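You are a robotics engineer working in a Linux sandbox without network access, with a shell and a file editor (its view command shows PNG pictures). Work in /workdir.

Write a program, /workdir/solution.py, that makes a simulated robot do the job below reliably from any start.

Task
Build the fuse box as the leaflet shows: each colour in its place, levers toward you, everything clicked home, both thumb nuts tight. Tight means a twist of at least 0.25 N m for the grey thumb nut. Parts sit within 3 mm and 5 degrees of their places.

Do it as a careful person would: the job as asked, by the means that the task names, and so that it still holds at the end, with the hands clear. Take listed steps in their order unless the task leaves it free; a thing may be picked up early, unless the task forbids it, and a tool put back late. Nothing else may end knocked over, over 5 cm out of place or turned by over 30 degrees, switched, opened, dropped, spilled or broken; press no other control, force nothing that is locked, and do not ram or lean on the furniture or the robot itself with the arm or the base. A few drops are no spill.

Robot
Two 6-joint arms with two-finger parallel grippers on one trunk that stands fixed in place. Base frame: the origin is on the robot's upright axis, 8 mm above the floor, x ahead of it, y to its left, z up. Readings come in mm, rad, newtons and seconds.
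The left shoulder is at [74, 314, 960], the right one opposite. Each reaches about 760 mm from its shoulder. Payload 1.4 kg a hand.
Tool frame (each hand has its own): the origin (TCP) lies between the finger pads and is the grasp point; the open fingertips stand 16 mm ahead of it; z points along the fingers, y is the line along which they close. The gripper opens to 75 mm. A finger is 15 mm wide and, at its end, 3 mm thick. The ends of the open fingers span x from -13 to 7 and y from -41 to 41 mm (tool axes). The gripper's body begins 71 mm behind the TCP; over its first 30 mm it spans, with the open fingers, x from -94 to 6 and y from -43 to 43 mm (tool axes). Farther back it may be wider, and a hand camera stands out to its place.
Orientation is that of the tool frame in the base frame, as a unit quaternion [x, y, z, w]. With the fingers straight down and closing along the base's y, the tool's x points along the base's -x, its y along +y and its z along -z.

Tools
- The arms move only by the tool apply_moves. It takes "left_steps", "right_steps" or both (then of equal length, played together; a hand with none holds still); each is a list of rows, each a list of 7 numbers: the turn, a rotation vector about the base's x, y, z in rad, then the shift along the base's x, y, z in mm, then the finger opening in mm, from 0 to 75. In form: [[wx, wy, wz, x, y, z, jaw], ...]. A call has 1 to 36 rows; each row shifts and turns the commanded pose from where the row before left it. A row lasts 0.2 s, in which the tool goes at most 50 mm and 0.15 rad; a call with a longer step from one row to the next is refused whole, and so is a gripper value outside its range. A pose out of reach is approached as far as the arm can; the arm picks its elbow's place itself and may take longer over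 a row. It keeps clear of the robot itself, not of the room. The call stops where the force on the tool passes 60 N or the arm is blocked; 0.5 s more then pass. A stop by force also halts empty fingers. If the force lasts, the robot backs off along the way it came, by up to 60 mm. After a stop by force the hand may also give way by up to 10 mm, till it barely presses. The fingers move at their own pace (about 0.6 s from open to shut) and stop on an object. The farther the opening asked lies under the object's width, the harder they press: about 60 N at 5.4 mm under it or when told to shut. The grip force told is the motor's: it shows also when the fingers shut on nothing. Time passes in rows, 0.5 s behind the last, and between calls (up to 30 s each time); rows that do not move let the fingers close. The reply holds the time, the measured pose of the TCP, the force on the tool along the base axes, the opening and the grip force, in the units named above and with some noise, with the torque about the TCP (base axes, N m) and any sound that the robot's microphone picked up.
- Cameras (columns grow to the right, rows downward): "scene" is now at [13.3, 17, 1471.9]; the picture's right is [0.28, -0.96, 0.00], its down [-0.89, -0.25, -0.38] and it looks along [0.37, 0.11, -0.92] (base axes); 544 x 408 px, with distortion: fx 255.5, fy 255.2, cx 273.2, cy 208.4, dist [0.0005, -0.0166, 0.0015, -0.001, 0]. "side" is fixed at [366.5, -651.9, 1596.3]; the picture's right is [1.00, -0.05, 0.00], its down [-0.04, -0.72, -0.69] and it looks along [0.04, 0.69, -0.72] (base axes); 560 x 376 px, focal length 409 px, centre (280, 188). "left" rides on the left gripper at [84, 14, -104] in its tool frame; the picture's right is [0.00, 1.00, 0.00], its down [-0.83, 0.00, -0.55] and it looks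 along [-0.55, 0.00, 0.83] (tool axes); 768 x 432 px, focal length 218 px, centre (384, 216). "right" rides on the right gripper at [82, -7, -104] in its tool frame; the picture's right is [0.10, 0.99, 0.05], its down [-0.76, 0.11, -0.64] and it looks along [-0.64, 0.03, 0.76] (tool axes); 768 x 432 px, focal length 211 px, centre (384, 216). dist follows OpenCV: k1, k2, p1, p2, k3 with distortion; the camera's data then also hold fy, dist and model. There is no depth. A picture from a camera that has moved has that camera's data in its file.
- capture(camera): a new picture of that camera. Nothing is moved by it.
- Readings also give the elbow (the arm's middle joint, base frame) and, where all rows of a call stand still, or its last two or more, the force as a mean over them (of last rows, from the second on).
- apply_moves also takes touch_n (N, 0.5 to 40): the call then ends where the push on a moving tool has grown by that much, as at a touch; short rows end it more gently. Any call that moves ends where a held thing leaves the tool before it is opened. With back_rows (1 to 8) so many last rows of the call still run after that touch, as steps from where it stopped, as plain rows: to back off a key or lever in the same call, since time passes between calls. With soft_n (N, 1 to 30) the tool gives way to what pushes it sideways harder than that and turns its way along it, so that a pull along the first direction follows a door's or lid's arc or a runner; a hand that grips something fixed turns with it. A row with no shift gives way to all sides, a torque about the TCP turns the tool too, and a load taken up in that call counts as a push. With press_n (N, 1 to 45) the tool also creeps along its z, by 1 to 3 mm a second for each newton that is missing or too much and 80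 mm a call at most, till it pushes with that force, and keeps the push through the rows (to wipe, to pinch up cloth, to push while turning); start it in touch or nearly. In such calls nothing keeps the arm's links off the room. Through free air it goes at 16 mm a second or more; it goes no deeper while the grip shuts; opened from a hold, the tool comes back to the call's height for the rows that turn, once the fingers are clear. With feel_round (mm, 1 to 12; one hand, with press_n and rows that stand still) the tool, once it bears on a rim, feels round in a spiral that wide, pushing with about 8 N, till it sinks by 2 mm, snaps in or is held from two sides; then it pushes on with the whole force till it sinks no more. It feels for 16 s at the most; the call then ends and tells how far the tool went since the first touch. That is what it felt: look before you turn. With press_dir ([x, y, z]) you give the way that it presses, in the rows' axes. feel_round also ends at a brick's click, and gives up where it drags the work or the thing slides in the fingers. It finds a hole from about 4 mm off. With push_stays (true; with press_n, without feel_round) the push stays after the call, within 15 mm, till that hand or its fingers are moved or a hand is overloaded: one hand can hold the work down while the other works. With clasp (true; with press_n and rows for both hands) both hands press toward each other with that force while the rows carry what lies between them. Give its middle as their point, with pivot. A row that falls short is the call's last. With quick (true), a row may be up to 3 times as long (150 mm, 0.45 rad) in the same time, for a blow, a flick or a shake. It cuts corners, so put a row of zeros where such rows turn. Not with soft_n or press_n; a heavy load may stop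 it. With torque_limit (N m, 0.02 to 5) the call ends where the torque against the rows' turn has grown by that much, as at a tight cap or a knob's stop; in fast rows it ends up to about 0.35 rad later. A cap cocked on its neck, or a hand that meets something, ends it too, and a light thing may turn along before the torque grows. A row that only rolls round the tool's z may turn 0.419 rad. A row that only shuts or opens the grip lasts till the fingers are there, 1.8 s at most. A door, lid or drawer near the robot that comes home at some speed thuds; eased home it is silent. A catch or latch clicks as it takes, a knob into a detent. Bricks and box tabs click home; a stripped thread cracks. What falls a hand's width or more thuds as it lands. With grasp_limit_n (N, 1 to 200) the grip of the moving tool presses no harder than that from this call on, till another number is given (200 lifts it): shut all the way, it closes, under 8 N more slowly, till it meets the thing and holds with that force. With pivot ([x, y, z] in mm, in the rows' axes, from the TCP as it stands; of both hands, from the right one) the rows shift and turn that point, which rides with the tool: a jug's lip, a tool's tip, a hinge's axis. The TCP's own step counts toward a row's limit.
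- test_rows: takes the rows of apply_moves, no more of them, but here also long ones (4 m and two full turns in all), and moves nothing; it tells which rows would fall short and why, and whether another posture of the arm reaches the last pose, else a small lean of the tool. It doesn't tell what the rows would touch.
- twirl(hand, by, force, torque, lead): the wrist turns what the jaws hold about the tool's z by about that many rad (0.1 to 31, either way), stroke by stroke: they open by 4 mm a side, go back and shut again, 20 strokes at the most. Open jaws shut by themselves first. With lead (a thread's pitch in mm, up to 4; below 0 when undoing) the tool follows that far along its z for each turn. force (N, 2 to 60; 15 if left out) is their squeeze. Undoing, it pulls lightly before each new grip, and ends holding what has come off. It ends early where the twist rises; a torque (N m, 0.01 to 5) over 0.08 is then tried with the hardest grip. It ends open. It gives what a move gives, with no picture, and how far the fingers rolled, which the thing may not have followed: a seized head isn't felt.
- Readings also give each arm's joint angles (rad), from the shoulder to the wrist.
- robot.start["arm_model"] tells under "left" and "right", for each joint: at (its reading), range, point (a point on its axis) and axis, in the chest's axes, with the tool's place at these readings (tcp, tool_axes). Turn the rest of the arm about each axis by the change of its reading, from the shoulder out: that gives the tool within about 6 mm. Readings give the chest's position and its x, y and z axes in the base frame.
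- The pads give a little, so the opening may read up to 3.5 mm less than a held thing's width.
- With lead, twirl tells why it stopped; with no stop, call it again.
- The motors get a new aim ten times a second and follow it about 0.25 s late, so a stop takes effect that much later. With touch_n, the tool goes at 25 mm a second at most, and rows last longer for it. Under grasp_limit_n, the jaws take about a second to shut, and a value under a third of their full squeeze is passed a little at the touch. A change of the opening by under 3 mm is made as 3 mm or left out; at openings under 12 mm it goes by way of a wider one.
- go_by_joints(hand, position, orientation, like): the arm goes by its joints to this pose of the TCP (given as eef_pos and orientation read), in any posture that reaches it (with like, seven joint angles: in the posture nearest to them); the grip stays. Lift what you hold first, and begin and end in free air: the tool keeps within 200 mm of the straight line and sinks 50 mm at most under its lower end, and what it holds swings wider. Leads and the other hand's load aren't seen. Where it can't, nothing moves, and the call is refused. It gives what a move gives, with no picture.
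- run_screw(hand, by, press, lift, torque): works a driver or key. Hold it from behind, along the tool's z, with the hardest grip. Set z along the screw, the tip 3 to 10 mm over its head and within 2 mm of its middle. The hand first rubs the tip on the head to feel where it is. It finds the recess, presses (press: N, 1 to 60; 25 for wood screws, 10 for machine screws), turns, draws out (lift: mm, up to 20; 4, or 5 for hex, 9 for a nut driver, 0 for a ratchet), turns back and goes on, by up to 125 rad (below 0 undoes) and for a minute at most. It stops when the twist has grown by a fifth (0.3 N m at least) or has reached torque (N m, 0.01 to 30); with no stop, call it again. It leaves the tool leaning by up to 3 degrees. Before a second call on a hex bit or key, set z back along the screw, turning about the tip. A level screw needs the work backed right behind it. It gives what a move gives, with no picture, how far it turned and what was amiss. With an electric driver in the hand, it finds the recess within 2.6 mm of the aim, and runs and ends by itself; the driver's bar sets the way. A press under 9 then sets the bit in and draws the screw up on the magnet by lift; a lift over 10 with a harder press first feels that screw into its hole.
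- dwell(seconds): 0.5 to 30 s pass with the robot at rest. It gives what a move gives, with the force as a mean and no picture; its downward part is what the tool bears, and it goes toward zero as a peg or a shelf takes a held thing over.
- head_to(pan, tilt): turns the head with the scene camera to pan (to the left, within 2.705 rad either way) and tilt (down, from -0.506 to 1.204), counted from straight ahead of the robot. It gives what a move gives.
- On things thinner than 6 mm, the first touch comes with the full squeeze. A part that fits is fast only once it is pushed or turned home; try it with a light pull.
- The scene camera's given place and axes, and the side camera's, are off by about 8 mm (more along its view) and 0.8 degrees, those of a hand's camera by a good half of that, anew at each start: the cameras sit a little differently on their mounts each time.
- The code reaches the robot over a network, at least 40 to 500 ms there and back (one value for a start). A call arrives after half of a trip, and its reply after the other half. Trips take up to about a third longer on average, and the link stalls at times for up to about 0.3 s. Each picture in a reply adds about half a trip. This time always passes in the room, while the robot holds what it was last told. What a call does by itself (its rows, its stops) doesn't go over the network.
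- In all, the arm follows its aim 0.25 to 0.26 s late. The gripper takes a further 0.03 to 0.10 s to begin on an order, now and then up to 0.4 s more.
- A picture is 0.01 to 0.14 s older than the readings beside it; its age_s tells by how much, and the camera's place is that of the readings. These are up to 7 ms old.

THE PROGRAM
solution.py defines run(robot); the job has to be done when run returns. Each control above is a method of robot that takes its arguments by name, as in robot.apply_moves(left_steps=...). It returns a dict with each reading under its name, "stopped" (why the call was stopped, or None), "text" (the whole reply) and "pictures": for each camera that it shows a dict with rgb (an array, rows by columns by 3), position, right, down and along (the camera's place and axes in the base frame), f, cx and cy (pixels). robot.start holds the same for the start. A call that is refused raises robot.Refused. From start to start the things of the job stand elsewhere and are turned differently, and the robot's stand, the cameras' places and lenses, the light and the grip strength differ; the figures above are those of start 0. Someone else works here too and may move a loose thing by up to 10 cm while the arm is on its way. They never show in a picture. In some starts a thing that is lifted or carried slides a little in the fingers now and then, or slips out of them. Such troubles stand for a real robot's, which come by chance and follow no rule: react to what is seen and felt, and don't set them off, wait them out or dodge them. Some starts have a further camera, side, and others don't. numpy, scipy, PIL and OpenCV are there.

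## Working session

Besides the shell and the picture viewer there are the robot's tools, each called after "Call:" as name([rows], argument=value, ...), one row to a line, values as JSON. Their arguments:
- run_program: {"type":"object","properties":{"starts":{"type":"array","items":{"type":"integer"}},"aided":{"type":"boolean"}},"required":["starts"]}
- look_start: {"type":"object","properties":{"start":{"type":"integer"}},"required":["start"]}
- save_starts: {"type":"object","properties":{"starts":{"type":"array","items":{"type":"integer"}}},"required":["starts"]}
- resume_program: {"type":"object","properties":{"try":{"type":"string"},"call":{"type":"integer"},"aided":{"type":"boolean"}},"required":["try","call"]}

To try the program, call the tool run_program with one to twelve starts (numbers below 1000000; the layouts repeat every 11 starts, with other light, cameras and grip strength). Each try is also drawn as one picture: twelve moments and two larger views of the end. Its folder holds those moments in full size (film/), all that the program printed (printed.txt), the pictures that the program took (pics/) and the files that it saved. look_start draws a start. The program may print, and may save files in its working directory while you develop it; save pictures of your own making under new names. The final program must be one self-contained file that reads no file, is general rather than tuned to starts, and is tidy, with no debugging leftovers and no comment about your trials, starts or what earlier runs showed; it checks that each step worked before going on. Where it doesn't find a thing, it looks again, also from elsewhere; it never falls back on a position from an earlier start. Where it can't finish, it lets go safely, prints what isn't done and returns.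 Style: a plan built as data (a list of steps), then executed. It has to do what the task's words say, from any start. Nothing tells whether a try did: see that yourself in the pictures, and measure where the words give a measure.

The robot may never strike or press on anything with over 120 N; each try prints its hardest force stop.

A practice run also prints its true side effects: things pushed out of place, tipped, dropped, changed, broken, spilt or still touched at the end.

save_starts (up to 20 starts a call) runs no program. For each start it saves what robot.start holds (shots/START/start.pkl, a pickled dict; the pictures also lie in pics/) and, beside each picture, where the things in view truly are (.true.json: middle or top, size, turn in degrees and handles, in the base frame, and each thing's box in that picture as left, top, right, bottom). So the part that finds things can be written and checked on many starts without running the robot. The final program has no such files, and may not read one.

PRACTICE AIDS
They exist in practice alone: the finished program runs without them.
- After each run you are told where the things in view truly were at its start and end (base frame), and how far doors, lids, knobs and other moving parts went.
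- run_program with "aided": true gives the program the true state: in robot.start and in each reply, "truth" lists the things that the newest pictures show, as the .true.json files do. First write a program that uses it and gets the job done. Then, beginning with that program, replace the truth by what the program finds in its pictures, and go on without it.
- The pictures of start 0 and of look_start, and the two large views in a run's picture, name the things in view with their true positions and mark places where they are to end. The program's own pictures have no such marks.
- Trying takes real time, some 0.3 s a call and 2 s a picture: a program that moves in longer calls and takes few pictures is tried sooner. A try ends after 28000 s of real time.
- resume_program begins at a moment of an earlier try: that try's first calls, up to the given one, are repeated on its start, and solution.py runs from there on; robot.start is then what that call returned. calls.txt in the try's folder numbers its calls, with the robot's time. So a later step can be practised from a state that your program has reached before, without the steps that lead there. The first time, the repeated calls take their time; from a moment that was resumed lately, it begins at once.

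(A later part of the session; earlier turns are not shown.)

```bash
cd /workdir && cat src/f_find.py; cat dev/build.py; cat exp/all.py; cat dev/lib.py; cat q; ls dev exp runs
```

```text
# --------------------------------------------------------------------------------------------
# Finding things by their colours
# --------------------------------------------------------------------------------------------

BINS = (24, 56, 56)     # brightness and two hues
GROUND = ('wood', 'table', 'mat')


def colour_codes(rgb):
    light, *hues = np.moveaxis(np.log(rgb + 25) @ HUE_AXES, -1, 0)
    stretch = 27 / np.sqrt(np.hypot(*hues) + 0.12)
    places = [(light - 5.8) * 6] + [hue * stretch + 28 for hue in hues]
    return np.ravel_multi_index([place.astype(np.int32) for place in places], BINS, mode='clip')


@cache
def colour_odds(name, rgb):
    """Log odds of each colour code for a paint on faces that look sideways, and on faces that look up."""
    chance, tables, ground = np.random.default_rng(0), [], name in GROUND
    doubt, shadow = (0.1, 0.65) if ground else (0.25, 0.3)
    for level, wander, bounce, gloss in ((0.56, 0.33, 0.085 if name == 'white' else 0.14, 0.02), (1, 0.17, 0.02, 0.08)):
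        a, b, c, d, e = chance.normal(size=(5, 20000, 1))
        colour = np.mean(rgb) + (rgb - np.mean(rgb)) * np.exp(doubt * a)
        colour += chance.normal(size=colour.shape) * 0.2 * doubt * np.ptp(rgb)
        warmth = (bounce * abs(c) + 0.02 * np.roll(c, 1) - 0.01) * [0.8, 0, -1]
        colour *= level * np.exp(wander * b - shadow * np.maximum(e - 0.3, 0) + warmth)
        colour += (230 - colour) * gloss * np.maximum(d, 0) ** 2 * (not ground)
        if name == 'fir':       # it shows in thin lines only, which blend with what is around
            colour = colour * np.exp(0.3 * d) * 0.75 / level
            colour += (PAINTS['wood'] - colour) * np.clip(0.25 * np.roll(d, 1), 0, 0.45)
        codes = colour_codes(np.clip(colour + chance.normal(size=colour.shape) * 2, 0, 255))
        density = gaussian_filter(np.bincount(codes, minlength=np.prod(BINS)).reshape(BINS).astype(float), 0.7)
        tables.append(np.log(60 * density / density.max() + 1).ravel())
    return np.array(tables, np.float32)


def learn_colours(views, items):
    """From known items: gains that make a camera's white white, and the paints as it then shows them."""
    seen = {name: [] for name in ('white',) + GROUND}
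    for view in views:
        drawing = Drawing(view, items + view.own, fine=1)
        paint = (drawing.paint * (drawing.rise > 0.9))[drawing.face]
        for name, found in seen.items():
            found.append(view.rgb[cv2.erode((paint == PAINT[name]).astype(np.uint8), np.ones((3, 3))) > 0][::7])
    palette = np.array(list(PAINTS.values()), np.float32)
    white = np.vstack(seen.pop('white'))
    cast = np.median(unit(white[white.max(1) <= max(250, np.percentile(white.max(1), 10))]), axis=0)
    gain = palette[PAINT['white']] / cast / np.percentile(np.linalg.norm(white, axis=1), 60)
    for name, found in seen.items():
        found = np.vstack(found) * gain
        hues = (np.log(found + 25) @ HUE_AXES)[:, 1:]
        commonest = np.median(hues, axis=0)
        for _ in range(6):
            near = np.linalg.norm(hues - commonest, axis=1)
            near = near <= np.percentile(near, 35)
            commonest = hues[near].mean(0)
        palette[PAINT[name]] = np.percentile(found[near], 60, axis=0)
    return gain.astype(np.float32), palette


class Search:
    """Looks in several views for what the known items leave unexplained."""

    def __init__(self, views, world):
        self.views, self.ground, self.chance = views, world.ground, world.chance
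        self.level = world.board.pose[2, 3]
        self.codes = [colour_codes(view.rgb) for view in views]
        self.odds = [np.array([colour_odds(name, tuple(rgb)) for name, rgb in zip(PAINTS, view.palette)])
                     for view in views]
        self.explain(world.items())

    def explain(self, items):
        self.items, self.known, self.nearness = items, [], []
        for view, code, odds in zip(self.views, self.codes, self.odds):
            drawing = Drawing(view, items + view.own, fine=1)
            paint = drawing.paint[drawing.face]
            known = odds[paint, (drawing.rise > 0.7).astype(int)[drawing.face], code]
            known = np.where(paint > 0, known, odds[1:].max((0, 1))[code] - 0.5)
            self.known.append(np.maximum(known, 0.7))
            self.nearness.append(drawing.nearness)

    def score(self, shape, poses, count=240):
        """From -1 to 1: how much better the pictures are explained with the shape at each pose."""
        points, normals, paints = (a[:count] for a in shape.dots)
        points, normals = np.c_[points, np.ones(len(points))].T.astype(np.float32), normals.T.astype(np.float32)
        looks = (2 * paints + (poses[:, 2, :3] @ normals > 0.7)) * np.prod(BINS)
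        total, weight = np.zeros(len(poses)), np.full(len(poses), 0.1 * len(paints))
        for view, code, odds, known, nearness in zip(self.views, self.codes, self.odds, self.known, self.nearness):
            M = (inv(view.pose) @ poses)[:, :3].astype(np.float32)
            middle = view.pixels(M[:, :, 3])
            some = np.flatnonzero((M[:, 2, 3] > 40) & (abs(middle - view.centre) < view.size * 0.6).all(1))
            local, facing = M[some] @ points, M[some, :, :3] @ normals
            near = 1 / np.maximum(local[:, 2], 10)
            u, v = ((local[:, k] * near * view.f + view.centre[k]).astype(np.int32) for k in (0, 1))
            inside = (u >= 0) & (u < view.size[0]) & (v >= 0) & (v < view.size[1])
            at = (v * view.size[0] + u) * inside
            share = np.maximum(-(local * facing).sum(1), 0) / (local ** 2).sum(1) * view.f
            share *= inside & (nearness.take(at) * (local[:, 2] - 6) < 1)
            gain = np.clip((odds.take(looks[some] + code.take(at)) - known.take(at)) / 2.5, -1, 1)
            total[some] += (share * gain).sum(1)
            weight[some] += share.sum(1)
        return total / weight

    def in_the_open(self, shape, poses):
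        centres = poses[:, :3] @ [*shape.middle, 1]
        return np.all([(abs(apply(inv(T), centres) - other.middle) > other.high - other.middle - 2).any(1)
                       for other, T in self.items if other.radius < 200], axis=0)

    def merit(self, shape, rests, poses, count=240):
        """The score, less something for poses that lean, float or sink."""
        corners = poses[:, :3, :3] @ shape.corners[::3].T + poses[:, :3, 3:]
        level = self.ground(corners.transpose(0, 2, 1).reshape(-1, 3))[0].reshape(corners[:, 2].shape)
        height = (corners[:, 2] - level).min(1)
        lean = 1 - (poses[:, 2, :3] @ np.array(rests)[:, 2, :3].T).max(1)
        return self.score(shape, poses, count) - np.minimum(5 * lean, 0.1) - np.minimum((height - 1) ** 2 / 250, 0.6)

    def guesses(self, shape, rests, paint, count):
        """Resting poses that put a point of this paint on an unexplained pixel of its colour."""
        poses = [np.zeros((0, 4, 4))]
        points, normals, paints = shape.dots
        pairs = np.argwhere((np.array(rests)[:, 2, :3] @ normals.T > 0.5) & (paints == PAINT[paint]))
        for view, code, odds, known in zip(self.views, self.codes, self.odds, self.known):
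            own = odds[PAINT[paint], 1] if paint == 'white' else odds[PAINT[paint]].max(0)
            likely = (own > odds[1:].max((0, 1)) - 2)[code] & (own[code] > known + 1.5)
            pixels = np.argwhere(likely)[:, ::-1] + 0.5
            spots = view.on_level(pixels, self.level + 20)
            pixels = pixels[self.ground(spots)[1] & (np.linalg.norm(spots - view.pose[:3, 3], axis=1) < 900)]
            if len(pixels) < 3 or not len(pairs):
                continue
            n = min(count // len(self.views), 20 * len(pixels))
            pixels = pixels[self.chance.integers(len(pixels), size=n)]
            rest, point = pairs[self.chance.integers(len(pairs), size=n)].T
            T = np.array(rests)[rest]
            T[:, :3, :3] = Rotation.from_rotvec(self.chance.uniform(0, 2 * np.pi, (n, 1)) * UP).as_matrix() @ T[:, :3, :3]
            arm = np.einsum('nij,nj->ni', T[:, :3, :3], points[point])
            rise = arm[:, 2:] - (T[:, 2, :3] @ shape.corners.T).min(1, keepdims=True)
            level = self.ground(view.on_level(pixels, self.level + rise))[0]
            T[:, :3, 3] = view.on_level(pixels, level[:, None] + rise) - arm
            poses.append(T[self.ground(T[:, :3, 3])[1]])
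        return np.concatenate(poses)

    def improve(self, shape, rests, T):
        """Climbs from a pose to the best one nearby."""
        middle = shift(shape.middle)
        for size in (1.0, 0.8, 0.6, 0.45, 0.3, 0.2):
            steps = self.chance.normal(size=(160, 6)) * self.freedom(shape) * size
            steps[0] = 0
            poses = np.tile(T @ middle, (len(steps), 1, 1))
            poses[:, :3, :3] = Rotation.from_rotvec(steps[:, 3:]).as_matrix() @ poses[:, :3, :3]
            poses[:, :3, 3] += steps[:, :3]
            best = np.argsort(-self.merit(shape, rests, poses @ inv(middle), 140))[:5]
            T = nudge(T @ middle, steps[best].mean(0)) @ inv(middle)
        return T

    @staticmethod
    def freedom(shape):
        """How far a roughly known pose may be off."""
        return np.r_[5, 5, 2, np.array([2, 2, 7]) / max(shape.radius, 20)]

    def settle(self, shape, T, reaches=(5, 3, 2)):
        """Fits a pose to the edges in the nearest views.  Gives it with the share of edges that were found."""
        centre = apply(T, shape.middle)
        views = sorted((v for v in self.views if v.shows(centre)), key=lambda v: np.linalg.norm(v.pose[:3, 3] - centre))
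        for reach in reaches:
            sets = [Edges(Drawing(view, [(shape, T)] + self.items + view.own, view.window([(shape, T)], 8)), 0, reach)
                    for view in views[:7]]
            A = screws(inv(T) @ shift(centre)) * self.freedom(shape) * max(0.7, reach / 6)
            x, _, support = adjust([[edges for edges in sets if len(edges.points)]], [T], np.zeros(6), A @ A.T)
            T = T @ twist(x)
        return T, support[0]

    def best(self, shape, rests, paints, count=8):
        """The best pose for a shape, after its merit by colours and by edges."""
        poses = np.concatenate([self.guesses(shape, rests, paint, 6000) for paint in paints])
        poses = poses[self.in_the_open(shape, poses)]
        poses = poses[np.argsort(-self.score(shape, poses, 50))[:500]]
        poses = poses[np.argsort(-self.score(shape, poses))]
        found, tried = [], np.zeros(len(poses))
        while len(poses) and len(found) < 2 * count:
            found.append(self.improve(shape, rests, poses[0]))
            away = np.linalg.norm((poses - poses[0])[:, :3] @ [*shape.middle, 1], axis=1)
            alike = (poses[:, :3, :3] * poses[0, :3, :3]).sum((1, 2)) > 2.5
            tried += away < 50
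            keep = ((away > 0.4 * shape.radius) | ~alike) & (tried < 5)
            poses, tried = poses[keep], tried[keep]
        found = np.reshape(found, (-1, 4, 4))
        scores = self.merit(shape, rests, found) * self.in_the_open(shape, found)
        best = [self.settle(shape, found[i]) for i in np.argsort(-scores)[:count] if scores[i] > 0]
        best = [(self.merit(shape, rests, T[None])[0] + 2 * support, T) for T, support in best if support > 0.13]
        return max(best, key=lambda pair: pair[0], default=(0, None))


def from_above(view, image, z, x, y):
    """The image laid onto the level z, in steps of 3 mm."""
    X, Y = np.meshgrid(np.arange(*x, 3.0), np.arange(*y, 3.0), indexing='ij')
    return np.log(sample(image, view.project(np.dstack([X, Y, np.full(X.shape, z)]))) + 25)


def find_base(view, shapes, guess, distance, turns):
    """The base's rough pose near a guess, by comparing top views.  Gives the likeness and the pose."""
    x, y, z = guess[:3, 3].round() + 8 * UP
    seen = from_above(view, view.rgb, z, (x - 120 - distance, x + 120 + distance),
                      (y - 150 - distance, y + 150 + distance))
    found = []
    for angle in turns:
        T = guess @ turn('z', angle)
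        drawn = Drawing(view, [(shape, T) for shape in shapes], fine=1).rgb
        model = from_above(view, drawn, z, (x - 120, x + 120), (y - 150, y + 150))
        _, likeness, _, (j, i) = cv2.minMaxLoc(cv2.matchTemplate(seen, model, cv2.TM_CCOEFF_NORMED))
        found.append((likeness, shift(3 * i - distance, 3 * j - distance, 0) @ T))
    return max(found, key=lambda pair: pair[0])
"""build.py [final] | [exp file] [run start call]"""
import sys, glob, base64
src = ''.join(open(f).read() for f in sorted(glob.glob('/workdir/src/*.py'), key=lambda f: f.replace('_', ' ')))
a = sys.argv[1:]
if a != ['final']:
    for n in ('rec', 'trace', 'ckpt', 'tail'): src += open(f'/workdir/dev/{n}.py').read()
    src += '\n' + open(f'/workdir/exp/{a[0]}.py').read()
    resume = None
    if len(a) > 1:
        f = glob.glob(f'/workdir/runs/{int(a[1]):03d}_start{a[2]}*/ck{int(a[3]):04d}_*.bin')[0]; print(f)
        resume = (int(a[3]), base64.b64encode(open(f, 'rb').read()))
    src += f'\nRESUME = {resume!r}\n'
compile(src, 'solution.py', 'exec'); open('/workdir/solution.py', 'w').write(src); print(len(src))
def experiment(F):
    for step in PLAN:
        if step in F.fitted.values(): continue
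        if not F.bring(step): say('failed', step.kind, F.robot.n)
        if any(F.world.held_by(h) for h in F.hands): break
import sys,time,os; sys.path.insert(0,'/workdir/dev')
from base import *
for f in sorted(glob.glob('/workdir/src/*.py'),key=lambda f:f.replace('_',' ')): exec(compile(open(f).read(),f,'exec'))
toolpose=reading_pose
def rundir(run,start=None): return glob.glob(f'/workdir/runs/{run:03d}_start'+('*' if start is None else str(start)))[0]
def overlay(v,E,s=2,win=None,Ms=None):
    o=cv2.resize(v.rgb.astype(np.uint8),None,fx=s,fy=s,interpolation=cv2.INTER_CUBIC)
    for j,e in enumerate(E):
        off=e.places-(e.pixels*e.normal).sum(1)[:,None]; g=(e.trust*np.exp(-.5*off**2)).max(1) if len(off) else []
        for p,q in zip(e.pixels,g): cv2.circle(o,(int((p[0]*s-.5)*16),int((p[1]*s-.5)*16)),16 if s>=2 else 8,(0,255,0) if q>.25 else (255,0,0),-1,cv2.LINE_AA,4)
    if win: o=o[int(win[1]*s):int(win[3]*s),int(win[0]*s):int(win[2]*s)]
    return o
def loadlog(run,start=None):
    L=[]
    for f in sorted(glob.glob(rundir(run,start)+'/log[0-9]*.pkl')): L+=pickle.load(open(f,'rb'))
    return L
def decode(p): return dict(p,rgb=cv2.imdecode(p['rgb'],1)[:,:,::-1].copy())
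def logviews(run,st,flipped=False):
    out=[]; last=None
    for e in loadlog(run,st):
        if 'left_eef_pos' in e['r']: last=e['r']
        if e['name']=='capture':
            for c,p in e['r']['pictures'].items():
                p=decode(p); v=View(flip(p) if flipped and c in SIDES else p); v.cam=c; v.last=last; v.e=e; v.pic=p
                if c in SIDES: v.tool=toolpose(last,c); v.w=last[c+'_gripper_width']
                out.append(v)
    return out
def load9(st):
    """views of run 9 in the board's frame"""
    C=pickle.load(open(f'/workdir/dev/c9_{st}.pkl','rb')); V=logviews(9,st)[1:]; K=inv(C['board'])
    for v,P,T in zip(V,C['poses'],C['tools']):
        v.pose=K@P; v.own=[(Shape(fingers_model(v.w,range(3))),K@T),(Shape(palm_model(v.w)),K@T)]
    sh={k:Shape(KINDS[k].solids,C['scale']) for k in KINDS}
    return V,sh,[(sh['board'],np.eye(4)),(sh['base'],K@C['base']),(Shape(table_model()),np.eye(4))],C
exec(open('/workdir/dev/ckpt.py').read())
def fmt(T): return f"{T[:3,3].round(1).tolist()} {np.degrees(rotvec(T)).round(1).tolist()}"
def ck(run,st,n): return load_state(open(glob.glob(rundir(run,st)+f'/ck{n:04d}_*')[0],'rb').read())
def extra_text(r):
    return ' | '.join(l for l in r['text'].split('\n') if l and l!='taken' and not l.startswith(('left','right','clock','chest','head pan','stops so far')))
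def calls(L,a,b,name=None):
    for e in L:
        if not a<=e['n']<=b: continue
        r=e['r']; kw=e['kw']
        if e['name']=='capture':
            s=''
            if name: s=' '.join(f"{t['centre']} y{t['yaw']:.0f} t{t['tilt']} {t['foot_top_z']}" for t in r.get('truth',[]) if name in t['name']).replace('.0','')
            if 'things' in e:
                B=inv(e['things'][1][1]); s+=''.join(f" | {k} {fmt(B@T)} {n} {u:.2f}" for k,T,n,u,h in e['things'] if h)+f" base {e['things'][1][3]:.2f}"
            print(e['n'],'cap',kw['camera'][0],s); continue
        h=kw.get('hand') or ('left' if 'left_steps' in kw else 'right'); rows=np.array(kw.get(h+'_steps',[[0]*7]),float)
        print(e['n'],h[0],len(rows),rows[:,3:6].sum(0).round(1).tolist(),{k:v for k,v in kw.items() if 'steps' not in k and k!='press_dir'} or '','->',np.array(r[h+'_eef_pos']).tolist(),'F',np.round(r.get(h+'_mean force',r[h+'_wrist_force'])).astype(int).tolist(),'w',r[h+'_gripper_width'],extra_text(r)[:170])
def eview(e):
    c=e['kw']['camera']; v=View(decode(e['r']['pictures'][c]))
    if 'cam' in e: v.pose=e['cam']; v.develop(e['gain'],np.array([e['palette'][i] if n in GROUND else c for i,(n,c) in enumerate(PAINTS.items())],np.float32))
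    return v
@cache
def kshape(k,s): return Shape(KINDS[k].solids,s)
def eitems(e):
    B=e['things'][0][1]
    return [(kshape(k,e['scale']),T) for k,T,*_ in e['things']]+[(Shape(fingers_model(w,range(3))+palm_model(w)),T) for T,w in e['hands'].values()]+[(Shape(table_model()),B),(Shape(leaflet_model(208,'white')),B@e['leaflet'])]
def show(L,ns,name='a',win=(234,20,534,220),s=2,mode='side',cols=None):
    ims=[]; D={e['n']:e for e in L}
    for n in ns:
        e=D[n]; v=eview(e); x0,y0,x1,y1=win or (0,0,*v.size)
        up=lambda a:np.ascontiguousarray(cv2.resize(np.clip(a,0,255).astype(np.uint8),None,fx=s,fy=s,interpolation=cv2.INTER_CUBIC)[::-1,::-1])
        im=up(v.rgb[y0:y1,x0:x1]); more=[]
        if 'things' in e and mode!='raw':
            d=Drawing(v,eitems(e),(np.array([x0,y0]),np.array([x1,y1])),fine=max(int(s),1))
            if mode=='side': more=[up(d.rgb)]
            else:
                f=d.face[::-1,::-1]; m=(f!=np.roll(f,1,0))|(f!=np.roll(f,1,1)); m&=(np.add.outer(np.arange(len(m)),np.arange(m.shape[1]))%3==0); im[m]=(255,0,255)
        cv2.putText(im,str(n),(3,14),0,.5,(255,0,0),1); ims+=[im]+more
    sheet(ims,cols or 2,name)
def moves(L,name,tol=1.6):
    last=[]
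    for e in L:
        if e['name']!='capture': continue
        for t in e['r'].get('truth',[]):
            if name in t['name'] and not any(np.abs(np.array(t['centre'])-c).max()<tol for c in last):
                last.append(t['centre']); print(e['n'],t['centre'],t['yaw'],t['tilt'],t['foot_top_z'])
def sounds(L): print([(e['n'],extra_text(e['r'])[:60]) for e in L if extra_text(e['r'])])
def tcalls(L,a,b,name,ref=None):
    """compact calls; truth of the nearest `name` to the held part, in the frame of the truth `ref`=(name, kit xyz of its centre)"""
    out=[]; R=None
    for e in L:
        r=e['r']; kw=e['kw']
        if ref and 'things' in e:
            for t in r.get('truth',[]):
                if ref[0] in t['name']: B=e['things'][1][1]; R=pose(B[:3,:3],np.array(t['centre'])-B[:3,:3]@(np.array(ref[1])*e['scale']))
        if not a<=e['n']<=b: continue
        if e['name']=='capture':
            s=f"\n{e['n']} cap{kw['camera'][0]}"
            if 'things' in e:
                B=inv(e['things'][1][1]); H=[(k,T,n,u) for k,T,n,u,h in e['things'] if h]
                for k,T,n,u in H:
                    c=apply(T,kshape(k,e['scale']).middle); s+=f" est{apply(B,c).round(1).tolist()}{np.degrees(rotvec(B@T)).round(1).tolist()} {n}/{u:.2f}"
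                    tt=[t for t in r.get('truth',[]) if name in t['name']]
                    if tt:
                        t=min(tt,key=lambda t:np.linalg.norm(t['centre']-c)); s+=f" true{(apply(inv(R),t['centre']) if R is not None else np.array(t['centre'])).round(1).tolist()} y{t['yaw']:.0f} t{t['tilt']}"
                s+=f" b{e['things'][1][3]:.2f}"
            out.append(s.replace(', ',',')); continue
        h=kw.get('hand') or ('left' if 'left_steps' in kw else 'right'); rows=np.array(kw.get(h+'_steps',[[0]*7]),float)
        out.append(f" | {rows[:,3:6].sum(0).round().astype(int).tolist()}F{np.round(r.get(h+'_mean force',r[h+'_wrist_force'])).astype(int).tolist()}".replace(', ',',')+(f" w{r[h+'_gripper_width']}" if abs(rows[:,:6]).max()<1e-9 else '')+extra_text(r)[:70])
    print(''.join(out))
def crops(items,name='a',size=300,cols=4,mode='side',margin=10):
    """items: (entry, kind[, index]) -> real|model crops around that thing"""
    ims=[]
    for e,kind in items:
        v=eview(e); C=[T for k,T,*_ in e['things'] if k==kind]; T=min(C,key=lambda T:np.linalg.norm(T[:3,3]-apply(v.pose,[0,-30,150])))
        lo,hi=v.window([(kshape(kind,e['scale']),T)],margin); c=(lo+hi)//2; r=min(max(hi-lo)//2,214); c=np.clip(c,r,v.size-r); lo,hi=c-r,c+r
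        up=lambda a:np.ascontiguousarray(cv2.resize(np.clip(a,0,255).astype(np.uint8),(size,size),interpolation=cv2.INTER_CUBIC)[::-1,::-1])
        im=up(v.rgb[lo[1]:hi[1],lo[0]:hi[0]]); cv2.putText(im,str(e['n']),(3,14),0,.5,(255,0,0),1); ims.append(im)
        if mode=='side': ims.append(up(Drawing(v,eitems(e),(lo,hi),fine=3).rgb))
    sheet(ims,cols,name)
def near(L,kind,d=200):
    return [(e['n'],round(np.linalg.norm(T[:3,3]-e['cam'][:3,3])),round(float(u),2),(h or '-')[0]) for e in L if 'things' in e for k,T,n,u,h in e['things'] if k==kind and n>20 and np.linalg.norm(T[:3,3]-e['cam'][:3,3])<d]
exec(open('/workdir/dev/tune.py').read())
#!/bin/bash
OMP_NUM_THREADS=1 python3 /workdir/dev/q.py "$1"
dev:
ba.py
base.py
build.py
bundle.py
c9_0.pkl
c9_1.pkl
c9_10.pkl
c9_2.pkl
c9_3.pkl
c9_4.pkl
c9_5.pkl
c9_6.pkl
c9_7.pkl
c9_8.pkl
c9_9.pkl
cache9.py
cal.pkl
cal2.pkl
cal9.py
ckpt.py
col1.pkl
col10.pkl
col3.pkl
col4.pkl
col6.pkl
col7.pkl
col9.py
comp.py
comp2.py
data8.py
det8.py
det9.py
ed.py
f9_0.pkl
f9_1.pkl
f9_10.pkl
f9_2.pkl
f9_3.pkl
f9_4.pkl
f9_5.pkl
f9_6.pkl
f9_7.pkl
f9_8.pkl
f9_9.pkl
far.py
find0.py
fit.py
fit8.py
found1.pkl
found10.pkl
found3.pkl
found4.pkl
found6.pkl
found7.pkl
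init8.py
kin.py
lib.py
lib_old.py
mock.py
models0.py
params.pkl
q.py
rec.py
refit.py
rf11_4.pkl
rf11_9.pkl
rf12_4.pkl
rf12_7.pkl
runmock.py
simple.py
simple2.py
st1.pkl
st10.pkl
st3.pkl
st4.pkl
st6.pkl
st7.pkl
tail.py
trace.py
tune.py

exp:
all.py
e1.py
e2.py

runs:
002_start1
003_start0
004_start0
006_start0
007_start0
008_start1
008_start10
008_start3
008_start4
008_start6
008_start7
009_start0
009_start1
009_start10
009_start2
009_start3
009_start4
009_start5
009_start6
009_start7
009_start8
009_start9
010_start4
011_start4
011_start9
012_start4
012_start7
013_start2
013_start6
013_start8
014_start2
014_start8
```

```bash
cd /workdir && cat dev/rec.py dev/trace.py dev/ckpt.py dev/tail.py dev/ed.py; ls runs/014_start8 | head -80 | tr '\n' ' '; wc -l runs/014_start*/trace.txt
```

```text
import pickle, time
class Rec:
    """dev only: records calls and replies in small files"""
    def __init__(s, robot):
        s._r = robot; s.start = robot.start; s.Refused = robot.Refused; s.log = []; s.n = 0; s.part = 0; s.size = 0; s.tag = ''
        s._add('start', {}, robot.start)
    def _add(s, name, kw, r):
        d = {k: v for k, v in r.items() if k != 'pictures'}; d['pictures'] = {}
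        for c, p in (r.get('pictures') or {}).items():
            q = dict(p); q['rgb'] = cv2.imencode('.jpg', np.asarray(p['rgb'])[:, :, ::-1], [cv2.IMWRITE_JPEG_QUALITY, 96, cv2.IMWRITE_JPEG_SAMPLING_FACTOR, cv2.IMWRITE_JPEG_SAMPLING_FACTOR_444])[1]
            d['pictures'][c] = q; s.size += q['rgb'].size
        s.log.append(dict(n=s.n, name=name, kw=kw, r=d, tag=s.tag)); s.n += 1; s.size += 3000
    def note(s, **kw):
        s.log[-1].update(kw)
    def flush(s):
        pickle.dump(s.log, open(f'log{s.part:02d}.pkl', 'wb')); s.part += 1; s.log = []; s.size = 0
    def __getattr__(s, name):
        def call(**kw):
            if s.size > 12e6: s.flush()
            r = getattr(s._r, name)(**kw); s._add(name, kw, r); return r
        return call

import time as _time
_TR = [None]
def log(*a):
    if _TR[0] is None: print(*a, flush=True)
    else: _TR[0].write(' '.join(map(str, a)) + '\n'); _TR[0].flush()
def _kit(W,T): return inv(W.base.pose)@T
def _fmt(T): return f"{T[:3,3].round(1).tolist()} {np.degrees(rotvec(T)).round(1).tolist()}".replace(', ',',')
def _trace():
    def wrap(name):
        f=getattr(Fitter,name)
        def g(self,part,leg,*a):
            W=self.world; s=f"[{getattr(self.robot,'n',0)}] {part.kind} {name} c{leg.cost:.1f}"
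            if leg.hand and leg.grasp is not None:
                G=grasps_of(part.kind,W.scale).poses[leg.grasp]; s+=f" {leg.hand.side[0]} at{(G@[*PAD_MIDDLE,1])[:3].round().astype(int).tolist()} y{'xyz'[abs(G[:3,1]).argmax()]} z{G[:3,2].round(1).tolist()} sl{leg.slant} lean{np.degrees(np.arccos(-(leg.pose@G)[2,2])):.0f}"
            if name in('lay','drag'): s+=f" {leg.pose[:2,3].round().tolist()}"
            log(s.replace(', ',',')); r=f(self,part,leg,*a)
            if name=='fit' and part.rel is not None:
                D=min((inv(self.seat(a[0]))@part.pose@t for t in KINDS[part.kind].twins),key=lambda D:apart(D,np.eye(4))[1]); log('   off',_fmt(D),f'sup {part.support:.2f} base',_fmt(W.base.rel))
            return r
        setattr(Fitter,name,g)
    for n in ('pick','lay','hand_over','fit','drag'):
        if hasattr(Fitter,n): wrap(n)
_trace()

import pickle, io, zlib, base64, traceback
class _P(pickle.Pickler):
    def persistent_id(s, o):
        if isinstance(o, type) and globals().get(o.__name__) is o and o is not Rotation: return o.__name__
        if type(o).__name__ in ('Rec', 'Mock'): return 'ROBOT'
def dump_state(F):
    b = io.BytesIO(); _P(b).dump(F); return zlib.compress(b.getvalue(), 1)
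def load_state(data, robot=None):
    class U(pickle.Unpickler):
        def persistent_load(s, i): return robot if i == 'ROBOT' else globals()[i]
    F = U(io.BytesIO(zlib.decompress(data))).load()
    for t in F.world.things: t.shape = Shape(KINDS[t.kind].solids, F.world.scale)
    return F

def _hooks():
    look = Crew.look
    def look2(self, hand, *a, **k):
        v = look(self, hand, *a, **k); W = self.world
        self.robot.note(cam=v.pose, gain=hand.gain, palette=hand.palette, scale=W.scale, leaflet=W.leaflet_rel,
                        things=[(t.kind, t.pose, t.shown, t.support, getattr(t.parent, 'side', None)) for t in W.known()],
                        hands={h.side: (h.pose, h.width) for h in self.hands})
        return v
    Crew.look = look2
    def wrap(name):
        f = getattr(Fitter, name)
        def g(self, *a, **k):
            open(f'ck{self.robot.n - 1:04d}_{name}.bin', 'wb').write(dump_state(self))
            return f(self, *a, **k)
        setattr(Fitter, name, g)
    for n in CHECKPOINTS:
        if hasattr(Fitter, n): wrap(n)
CHECKPOINTS = ('pick', 'lay', 'hand_over', 'fit', 'tighten', 'push_home', 'drag')
_hooks()
_run = run
import builtins
_R = [None]
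def print(*a, **k):
    log(f'[{_R[0].n}] !!', *a)
def say(*a):
    log('##', *a); builtins.print(*a)
def run(robot):
    R = Rec(robot); t = _time.process_time(); _TR[0] = open('trace.txt', 'w'); _R[0] = R
    try:
        if RESUME:
            R.n = RESUME[0] + 1; F = load_state(base64.b64decode(RESUME[1]), R)
        else:
            F = Fitter(R); F.survey(); open(f'ck{R.n - 1:04d}_survey.bin', 'wb').write(dump_state(F))
            log('missing', [p.kind for p in F.world.parts if p.rel is None], f'scale {F.world.scale:.3f}')
        experiment(F)
    except BaseException:
        say(traceback.format_exc()[-700:])
    say(f'calls {R.n} cpu {_time.process_time() - t:.0f}'); R.flush()
import re
def sub(f,a,b,n=1):
    p=f'/workdir/src/{f}.py' if '/' not in f else f; s=open(p).read(); assert s.count(a)>=1,(f,a); assert n!=1 or s.count(a)==1,(f,a,s.count(a)); open(p,'w').write(s.replace(a,b))
def fn(f,name,new):
    """replaces a def (method or function) by name; new='' deletes it"""
    p=f'/workdir/src/{f}.py' if '/' not in f else f; L=open(p).read().split('\n')
    i=[k for k,l in enumerate(L) if re.match(r'\s*(def|class) '+name+r'\b',l)]; assert len(i)==1,(name,i); i=i[0]
    ind=len(L[i])-len(L[i].lstrip()); j=i+1
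    while j<len(L) and (not L[j].strip() or len(L[j])-len(L[j].lstrip())>ind): j+=1
    if new:
        while not L[j-1].strip(): j-=1
    open(p,'w').write('\n'.join(L[:i]+(new.strip('\n').split('\n') if new else [])+L[j:]))
calls.txt ck0041_pick.bin ck0041_survey.bin ck0053_fit.bin ck0075_pick.bin ck0086_fit.bin ck0114_pick.bin ck0130_hand_over.bin ck0150_fit.bin ck0180_push_home.bin ck0199_pick.bin ck0209_pick.bin ck0237_pick.bin ck0249_pick.bin ck0259_fit.bin ck0283_pick.bin ck0294_fit.bin ck0323_pick.bin ck0334_fit.bin ck0361_pick.bin ck0372_fit.bin ck0400_pick.bin ck0411_fit.bin ck0439_pick.bin ck0450_fit.bin ck0474_pick.bin ck0486_fit.bin ck0513_pick.bin ck0524_fit.bin ck0554_pick.bin ck0566_fit.bin ck0596_pick.bin ck0607_fit.bin film film.png log00.pkl log01.pkl log02.pkl pics printed.txt solution.py trace.txt   310 runs/014_start2/trace.txt
   51 runs/014_start8/trace.txt
  361 total
```

View /workdir/start0/pics/000_scene.png

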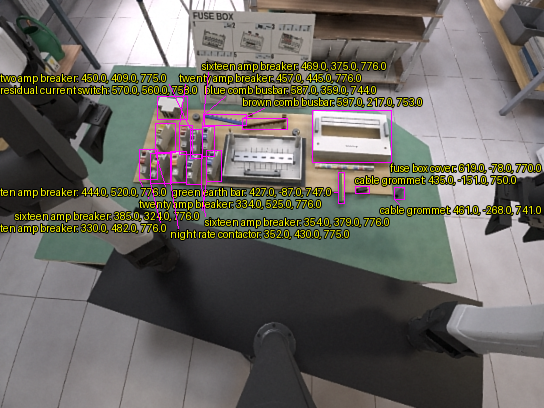

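```bash
cd /workdir && cut -c1-170 runs/014_start8/trace.txt | head -60; ./q "
L=loadlog(14,8); tcalls(L,608,669,'contactor',('sixteen',(0,0,0)))
" | cut -c1-420
```

```text
missing [] scale 1.015
[42] grommet pick c1.5 l at[0,0,8] yy z[0.3,0.0,-1.0] sl0 lean14
[54] grommet fit c0.0
   off [-2.4,0.6,4.2] [-1.2,-1.6,0.7] sup 0.41 base [-0.3,-0.1,0.1] [-0.2,-0.0,0.0]
[76] grommet pick c1.5 l at[0,0,8] yy z[-0.3,0.0,-1.0] sl0 lean36
[87] grommet fit c0.0
   off [-2.5,0.1,6.0] [-0.9,-2.5,0.7] sup 0.41 base [-0.4,-0.0,0.2] [-0.3,-0.0,0.1]
[115] earth bar pick c19.5 r at[-46,0,5] yy z[0.5,0.0,0.9] sl0 lean30
[131] earth bar hand_over c0.0 l at[0,0,7] yy z[0.0,0.0,-1.0] sl0.0 lean73
[151] earth bar fit c0.1
[181] !! no snap in hand
[200] !! earth bar: the earth bar does not click home
[200] earth bar pick c1.1 l at[0,0,7] yy z[0.0,0.0,-1.0] sl0 lean0
[202] !! earth bar: the earth bar is not where it was
[210] earth bar pick c20.9 l at[-41,-3,8] yz z[0.3,1.0,0.0] sl0 lean16
[212] !! earth bar: the earth bar is not where it was
[238] earth bar pick c19.7 r at[46,0,5] yy z[-0.7,0.0,0.7] sl0 lean44
[241] !! earth bar: the earth bar is not where it was
## failed earth bar 250
[250] switch pick c2.8 l at[0,0,54] yy z[-0.7,0.0,-0.7] sl0 lean44
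[260] switch fit c0.0
   off [-0.9,0.0,0.0] [0.0,0.8,-0.5] sup 0.57 base [-0.5,0.3,0.1] [-0.3,-0.0,-0.1]
[284] red pick c2.6 l at[7,0,58] yy z[-0.3,0.0,-1.0] sl0 lean15
[295] red fit c0.0
   off [0.3,-0.2,0.7] [-0.2,-0.3,0.1] sup 0.35 base [-0.4,0.5,0.1] [-0.3,-0.0,-0.1]
[324] blue pick c1.9 l at[6,0,54] yy z[-0.3,0.0,-1.0] sl0 lean15
[335] blue fit c0.0
   off [-0.1,-0.4,-0.3] [-0.2,0.3,-0.2] sup 0.58 base [-0.5,0.6,0.1] [-0.3,-0.0,-0.1]
[362] yellow pick c2.4 l at[7,0,54] yy z[-0.3,0.0,-1.0] sl0 lean15
[373] yellow fit c0.0
   off [0.1,-0.1,0.4] [-0.1,-0.3,0.4] sup 0.32 base [-0.6,0.8,0.1] [-0.3,-0.0,-0.1]
[401] blue pick c2.8 l at[6,0,61] yy z[-0.3,0.0,-1.0] sl0 lean15
[412] blue fit c0.0
   off [-0.6,-0.3,0.2] [-0.3,0.6,0.0] sup 0.57 base [-0.6,0.9,0.1] [-0.3,0.0,-0.1]
[440] red pick c2.9 l at[6,0,61] yy z[-0.3,0.0,-1.0] sl0 lean15
[451] red fit c0.0
   off [-0.8,-0.3,0.5] [-0.1,0.7,0.1] sup 0.56 base [-0.7,0.9,0.0] [-0.3,-0.0,-0.1]
[475] yellow pick c2.8 l at[6,0,61] yy z[-0.3,0.0,-1.0] sl0 lean15
[487] yellow fit c0.0
   off [0.0,-0.6,-0.3] [-0.4,-0.0,-0.1] sup 0.51 base [-0.8,0.9,0.1] [-0.3,-0.0,-0.0]
[514] blue pick c3.0 l at[6,0,54] yy z[-0.3,0.0,-1.0] sl0 lean15
[525] blue fit c0.0
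   off [-0.6,-0.3,0.1] [-0.1,0.5,-0.3] sup 0.54 base [-0.9,0.9,0.1] [-0.3,-0.0,-0.0]
[555] green pick c2.3 l at[6,0,54] yy z[-0.3,0.0,-1.0] sl0 lean15
[567] green fit c0.0
   off [0.1,0.3,0.2] [0.2,0.0,-0.3] sup 0.56 base [-1.0,0.9,0.1] [-0.3,-0.0,0.0]
[597] orange pick c2.7 l at[6,0,54] yy z[-0.3,0.0,-1.0] sl0 lean15
[608] orange fit c0.0
[669] !! orange: the orange does not go into its place
## failed orange 669
## calls 669 cpu 99
 | [-16,-438,69]F[0,-1,-1]
609 capl est[107.0,16.0,115.4][4.5,-3.7,-0.3] 265/0.35 true[107.7,14.5,73.1] y-84 t6 b0.43 | [1,1,-3]F[5,-4,-1] | [3,-1,0]F[5,-4,0] | [0,0,1]F[8,-6,1] | [0,0,-1]F[1,-1,-2] | [0,0,0]F[5,-3,-1] | [-2,1,2]F[-3,2,-2] | [1,-1,-2]F[-2,1,-3] | [0,0,1]F[-7,4,-2] | [1,0,-50]F[-12,-8,34]
619 capl est[105.8,15.6,95.6][6.6,-1.9,-0.8] 285/0.31 true[107.8,15.6,66.1] y-85 t9 b0.36
620 capl est[105.8,15.8,95.9][6.5,-2.0,-0.8] 283/0.31 true[107.8,15.6,66.1] y-85 t9 b0.36
621 capl est[103.9,15.9,96.1][6.5,1.7,-1.8] 288/0.32 true[106.8,15.8,66.0] y-85 t9 b0.37 | [0,0,0]F[-11,-9,34]
623 capl est[103.8,16.1,96.4][6.5,1.6,-1.9] 287/0.32 true[106.7,16.0,66.1] y-85 t9 b0.36
624 capl est[103.7,16.2,96.3][6.5,1.6,-2.0] 288/0.31 true[106.7,16.0,66.1] y-85 t9 b0.36
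625 capl est[103.6,16.2,96.2][6.4,1.6,-2.1] 290/0.31 true[107.7,15.9,66.0] y-85 t9 b0.36
626 capl est[103.6,16.2,96.1][6.4,1.5,-2.1] 290/0.31 true[107.8,15.9,66.0] y-85 t9 b0.36 | [0,0,0]F[-14,-8,33]
628 capl est[103.6,16.3,96.7][6.4,1.2,-2.1] 287/0.31 true[107.9,15.1,65.9] y-85 t9 b0.36
629 capl est[103.5,16.4,96.8][6.4,1.1,-2.1] 286/0.31 true[107.0,15.1,65.9] y-85 t9 b0.36
630 capl est[103.5,16.5,96.8][6.3,1.0,-2.1] 287/0.30 true[107.0,15.0,65.8] y-85 t9 b0.35
631 capl est[103.8,16.5,97.0][6.3,0.3,-1.7] 285/0.31 true[107.0,15.0,65.8] y-85 t9 b0.34 | [0,0,-1]F[-9,-10,35]
633 capl est[103.7,16.6,97.1][6.4,0.3,-1.8] 288/0.31 true[107.0,15.0,65.9] y-85 t9 b0.35
634 capl est[103.6,16.7,97.3][6.4,0.2,-1.7] 288/0.31 true[107.0,15.0,65.9] y-85 t9 b0.35
635 capl est[103.7,16.7,97.4][6.4,0.1,-1.7] 287/0.31 true[107.0,15.1,65.9] y-85 t9 b0.34
636 capl est[103.7,16.8,97.6][6.5,0.0,-1.7] 285/0.31 true[107.0,15.1,65.9] y-85 t9 b0.34 | [0,0,-1]F[-9,-10,35]
638 capl est[104.0,16.9,97.6][6.6,-0.8,-1.3] 285/0.31 true[105.9,15.3,65.9] y-85 t9 b0.34
639 capl est[104.1,17.0,97.9][6.6,-1.3,-1.2] 283/0.31 true[105.9,15.3,66.0] y-85 t9 b0.34
640 capl est[104.2,17.0,98.1][6.7,-1.5,-1.2] 283/0.31 true[107.0,16.2,66.0] y-85 t9 b0.34
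641 capl est[104.4,17.1,98.5][6.8,-1.9,-1.1] 283/0.31 true[107.0,16.2,66.0] y-85 t9 b0.32 | [0,0,-1]F[-8,-11,35]
643 capl est[104.4,17.1,98.5][6.9,-2.0,-1.2] 280/0.31 true[107.0,16.0,66.1] y-85 t9 b0.33
644 capl est[104.3,17.1,98.7][7.0,-2.0,-1.2] 282/0.32 true[107.0,16.0,66.1] y-85 t9 b0.34
645 capl est[104.2,17.2,99.1][7.1,-2.0,-1.2] 282/0.32 true[105.9,15.2,66.1] y-85 t9 b0.32
646 capl est[104.1,17.3,99.5][7.2,-1.9,-1.2] 283/0.32 true[105.9,15.2,66.1] y-85 t9 b0.32 | [0,0,-1]F[-7,-13,38]
648 capl est[104.0,17.3,99.8][7.6,-1.6,-1.3] 284/0.31 true[105.9,15.1,66.1] y-85 t10 b0.31
649 capl est[104.0,17.3,100.3][7.7,-1.5,-1.3] 285/0.31 true[105.9,15.1,66.1] y-85 t10 b0.31
650 capl est[104.1,17.3,100.8][7.9,-1.5,-1.4] 285/0.31 true[105.9,15.0,66.1] y-85 t10 b0.31
651 capl est[104.3,17.3,101.4][8.0,-1.4,-1.5] 281/0.31 true[105.9,14.9,65.1] y-85 t10 b0.32 | [0,0,-2]F[-8,-13,39]
653 capl est[105.0,17.0,104.9][9.0,-1.2,-2.0] 284/0.31 true[105.0,15.9,65.1] y-85 t10 b0.43
654 capl est[105.0,16.8,105.3][9.3,-1.1,-2.0] 285/0.31 true[105.0,15.8,65.2] y-85 t10 b0.44
655 capl est[104.9,16.7,105.4][9.5,-1.1,-2.0] 286/0.31 true[106.0,15.7,65.2] y-85 t10 b0.45
656 capl est[104.9,16.5,105.4][9.7,-1.1,-2.1] 282/0.31 true[106.0,15.6,65.2] y-85 t10 b0.46 | [0,0,-4]F[-9,-14,41]
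658 capl est[104.0,16.0,104.6][10.4,-0.9,-2.5] 274/0.30 true[105.0,15.5,65.2] y-85 t11 b0.46
659 capl est[104.0,16.0,104.8][10.6,-1.0,-2.4] 271/0.31 true[105.0,15.5,65.3] y-85 t11 b0.46
660 capl est[104.0,16.0,104.8][10.7,-1.1,-2.5] 272/0.30 true[105.0,15.4,65.3] y-85 t11 b0.45
661 capl est[104.0,16.0,104.8][10.9,-1.4,-2.4] 272/0.30 true[104.9,14.4,64.3] y-85 t11 b0.46 | [0,0,-1]F[-11,-11,42]
663 capl est[104.0,15.9,104.8][11.0,-1.4,-2.5] 277/0.30 true[103.9,14.4,64.3] y-85 t12 b0.46
664 capl est[103.9,15.9,104.8][11.1,-1.4,-2.6] 276/0.30 true[103.9,14.3,64.3] y-85 t12 b0.46
665 capl est[103.8,15.9,104.8][11.1,-1.5,-2.6] 277/0.30 true[103.9,14.3,64.3] y-85 t12 b0.45
666 capl est[103.8,15.9,104.9][11.2,-1.5,-2.6] 276/0.30 true[103.9,14.3,64.3] y-85 t12 b0.45 | [0,0,0]F[-12,-11,40]
668 capl est[103.7,15.9,104.9][11.3,-1.4,-2.7] 276/0.31 true[104.1,15.1,64.4] y-85 t12 b0.46
```

```bash
cd /workdir && ./q "
L=loadlog(14,8); calls(L,605,620)
F=ck(14,8,607); W=F.world; print(fmt(W.base.pose), fmt(W.board.pose))
D={e['n']:e for e in L}
for n in (607,609,619):
    e=D[n]; print(n, fmt(e['things'][1][1]), fmt(e['hands']['left'][0]), [ (t['name'],t['centre']) for t in e['r']['truth'] if 'contactor' in t['name'] or 'two amp' in t['name']])
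print(D[617]['r']['left_joint angles'])
show(L,[607,609,619,668],win=None,s=1)
" | cut -c1-330
```

```text
605 l 3 [-0.0, -0.0, 3.0]  -> [496.2, 552.9, 821.0] F [0, 0, -2] w 43.0 
606 l 3 [-0.1, -0.0, 12.1]  -> [495.2, 552.1, 831.9] F [1, 0, -2] w 43.0 
607 cap l  | orange [-323.1, 74.4, 8.7] [-0.2, 0.2, -5.3] 302 0.33 base 0.00
608 l 21 [-15.7, -438.1, 69.3]  -> [481.0, 112.7, 903.3] F [0, -1, -1] w 43.0 
609 cap l  | orange [109.2, 18.6, 81.8] [4.5, -3.7, -0.3] 265 0.35 base 0.43
610 l 2 [0.5, 1.3, -2.6]  -> [480.6, 114.4, 899.2] F [5, -4, -1] w 43.0 
611 l 2 [2.6, -1.1, 0.3]  -> [482.9, 113.0, 899.1] F [5, -4, 0] w 43.0 
612 l 2 [0.5, 0.3, 1.1]  -> [484.3, 113.1, 901.2] F [8, -6, 1] w 43.0 
613 l 2 [-0.2, -0.2, -1.0]  -> [483.6, 113.6, 899.9] F [1, -1, -2] w 43.0 
614 l 2 [-0.4, -0.2, -0.2]  -> [483.8, 113.0, 898.8] F [5, -3, -1] w 43.0 
615 l 2 [-2.1, 1.3, 1.7]  -> [482.0, 114.3, 901.7] F [-3, 2, -2] w 43.0 
616 l 2 [1.2, -0.9, -1.9]  -> [482.5, 113.9, 899.1] F [-2, 1, -3] w 43.0 
617 l 2 [0.4, -0.3, 1.2]  -> [484.5, 112.3, 901.7] F [-7, 4, -2] w 43.0 
618 l 6 [0.8, -0.5, -49.7]  -> [479.4, 115.2, 881.7] F [-12, -8, 34] w 43.0 
619 cap l  | orange [106.9, 19.5, 62.0] [6.6, -1.9, -0.8] 285 0.31 base 0.36
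620 cap l  | orange [107.0, 19.6, 62.2] [6.5, -2.0, -0.8] 283 0.31 base 0.36
[452.4, 230.4, 755.2] [-0.3, 0.2, -83.1] [451.6, 229.2, 755.1] [0.0, 0.0, -83.1]
607 [452.4, 230.4, 755.2] [-0.3, 0.2, -83.1] [488.3, 553.2, 825.5] [-117.2, -120.4, -15.2] [('two amp breaker', [468.0, 155.0, 798.0]), ('night rate contactor', [497.0, 555.0, 798.0])]
609 [452.8, 230.3, 755.2] [-0.3, 0.2, -83.0] [481.0, 121.1, 899.2] [-114.6, -130.3, -16.1] [('two amp breaker', [468.0, 155.0, 798.0]), ('night rate contactor', [488.0, 120.0, 872.0])]
619 [452.9, 230.5, 755.2] [-0.3, 0.2, -83.0] [479.6, 121.4, 879.1] [-114.6, -129.8, -20.5] [('two amp breaker', [468.0, 155.0, 797.0]), ('night rate contactor', [489.0, 120.0, 864.0])]
[0.557, 1.03, 0.0, 0.642, 1.492, 1.782, -0.787]
```

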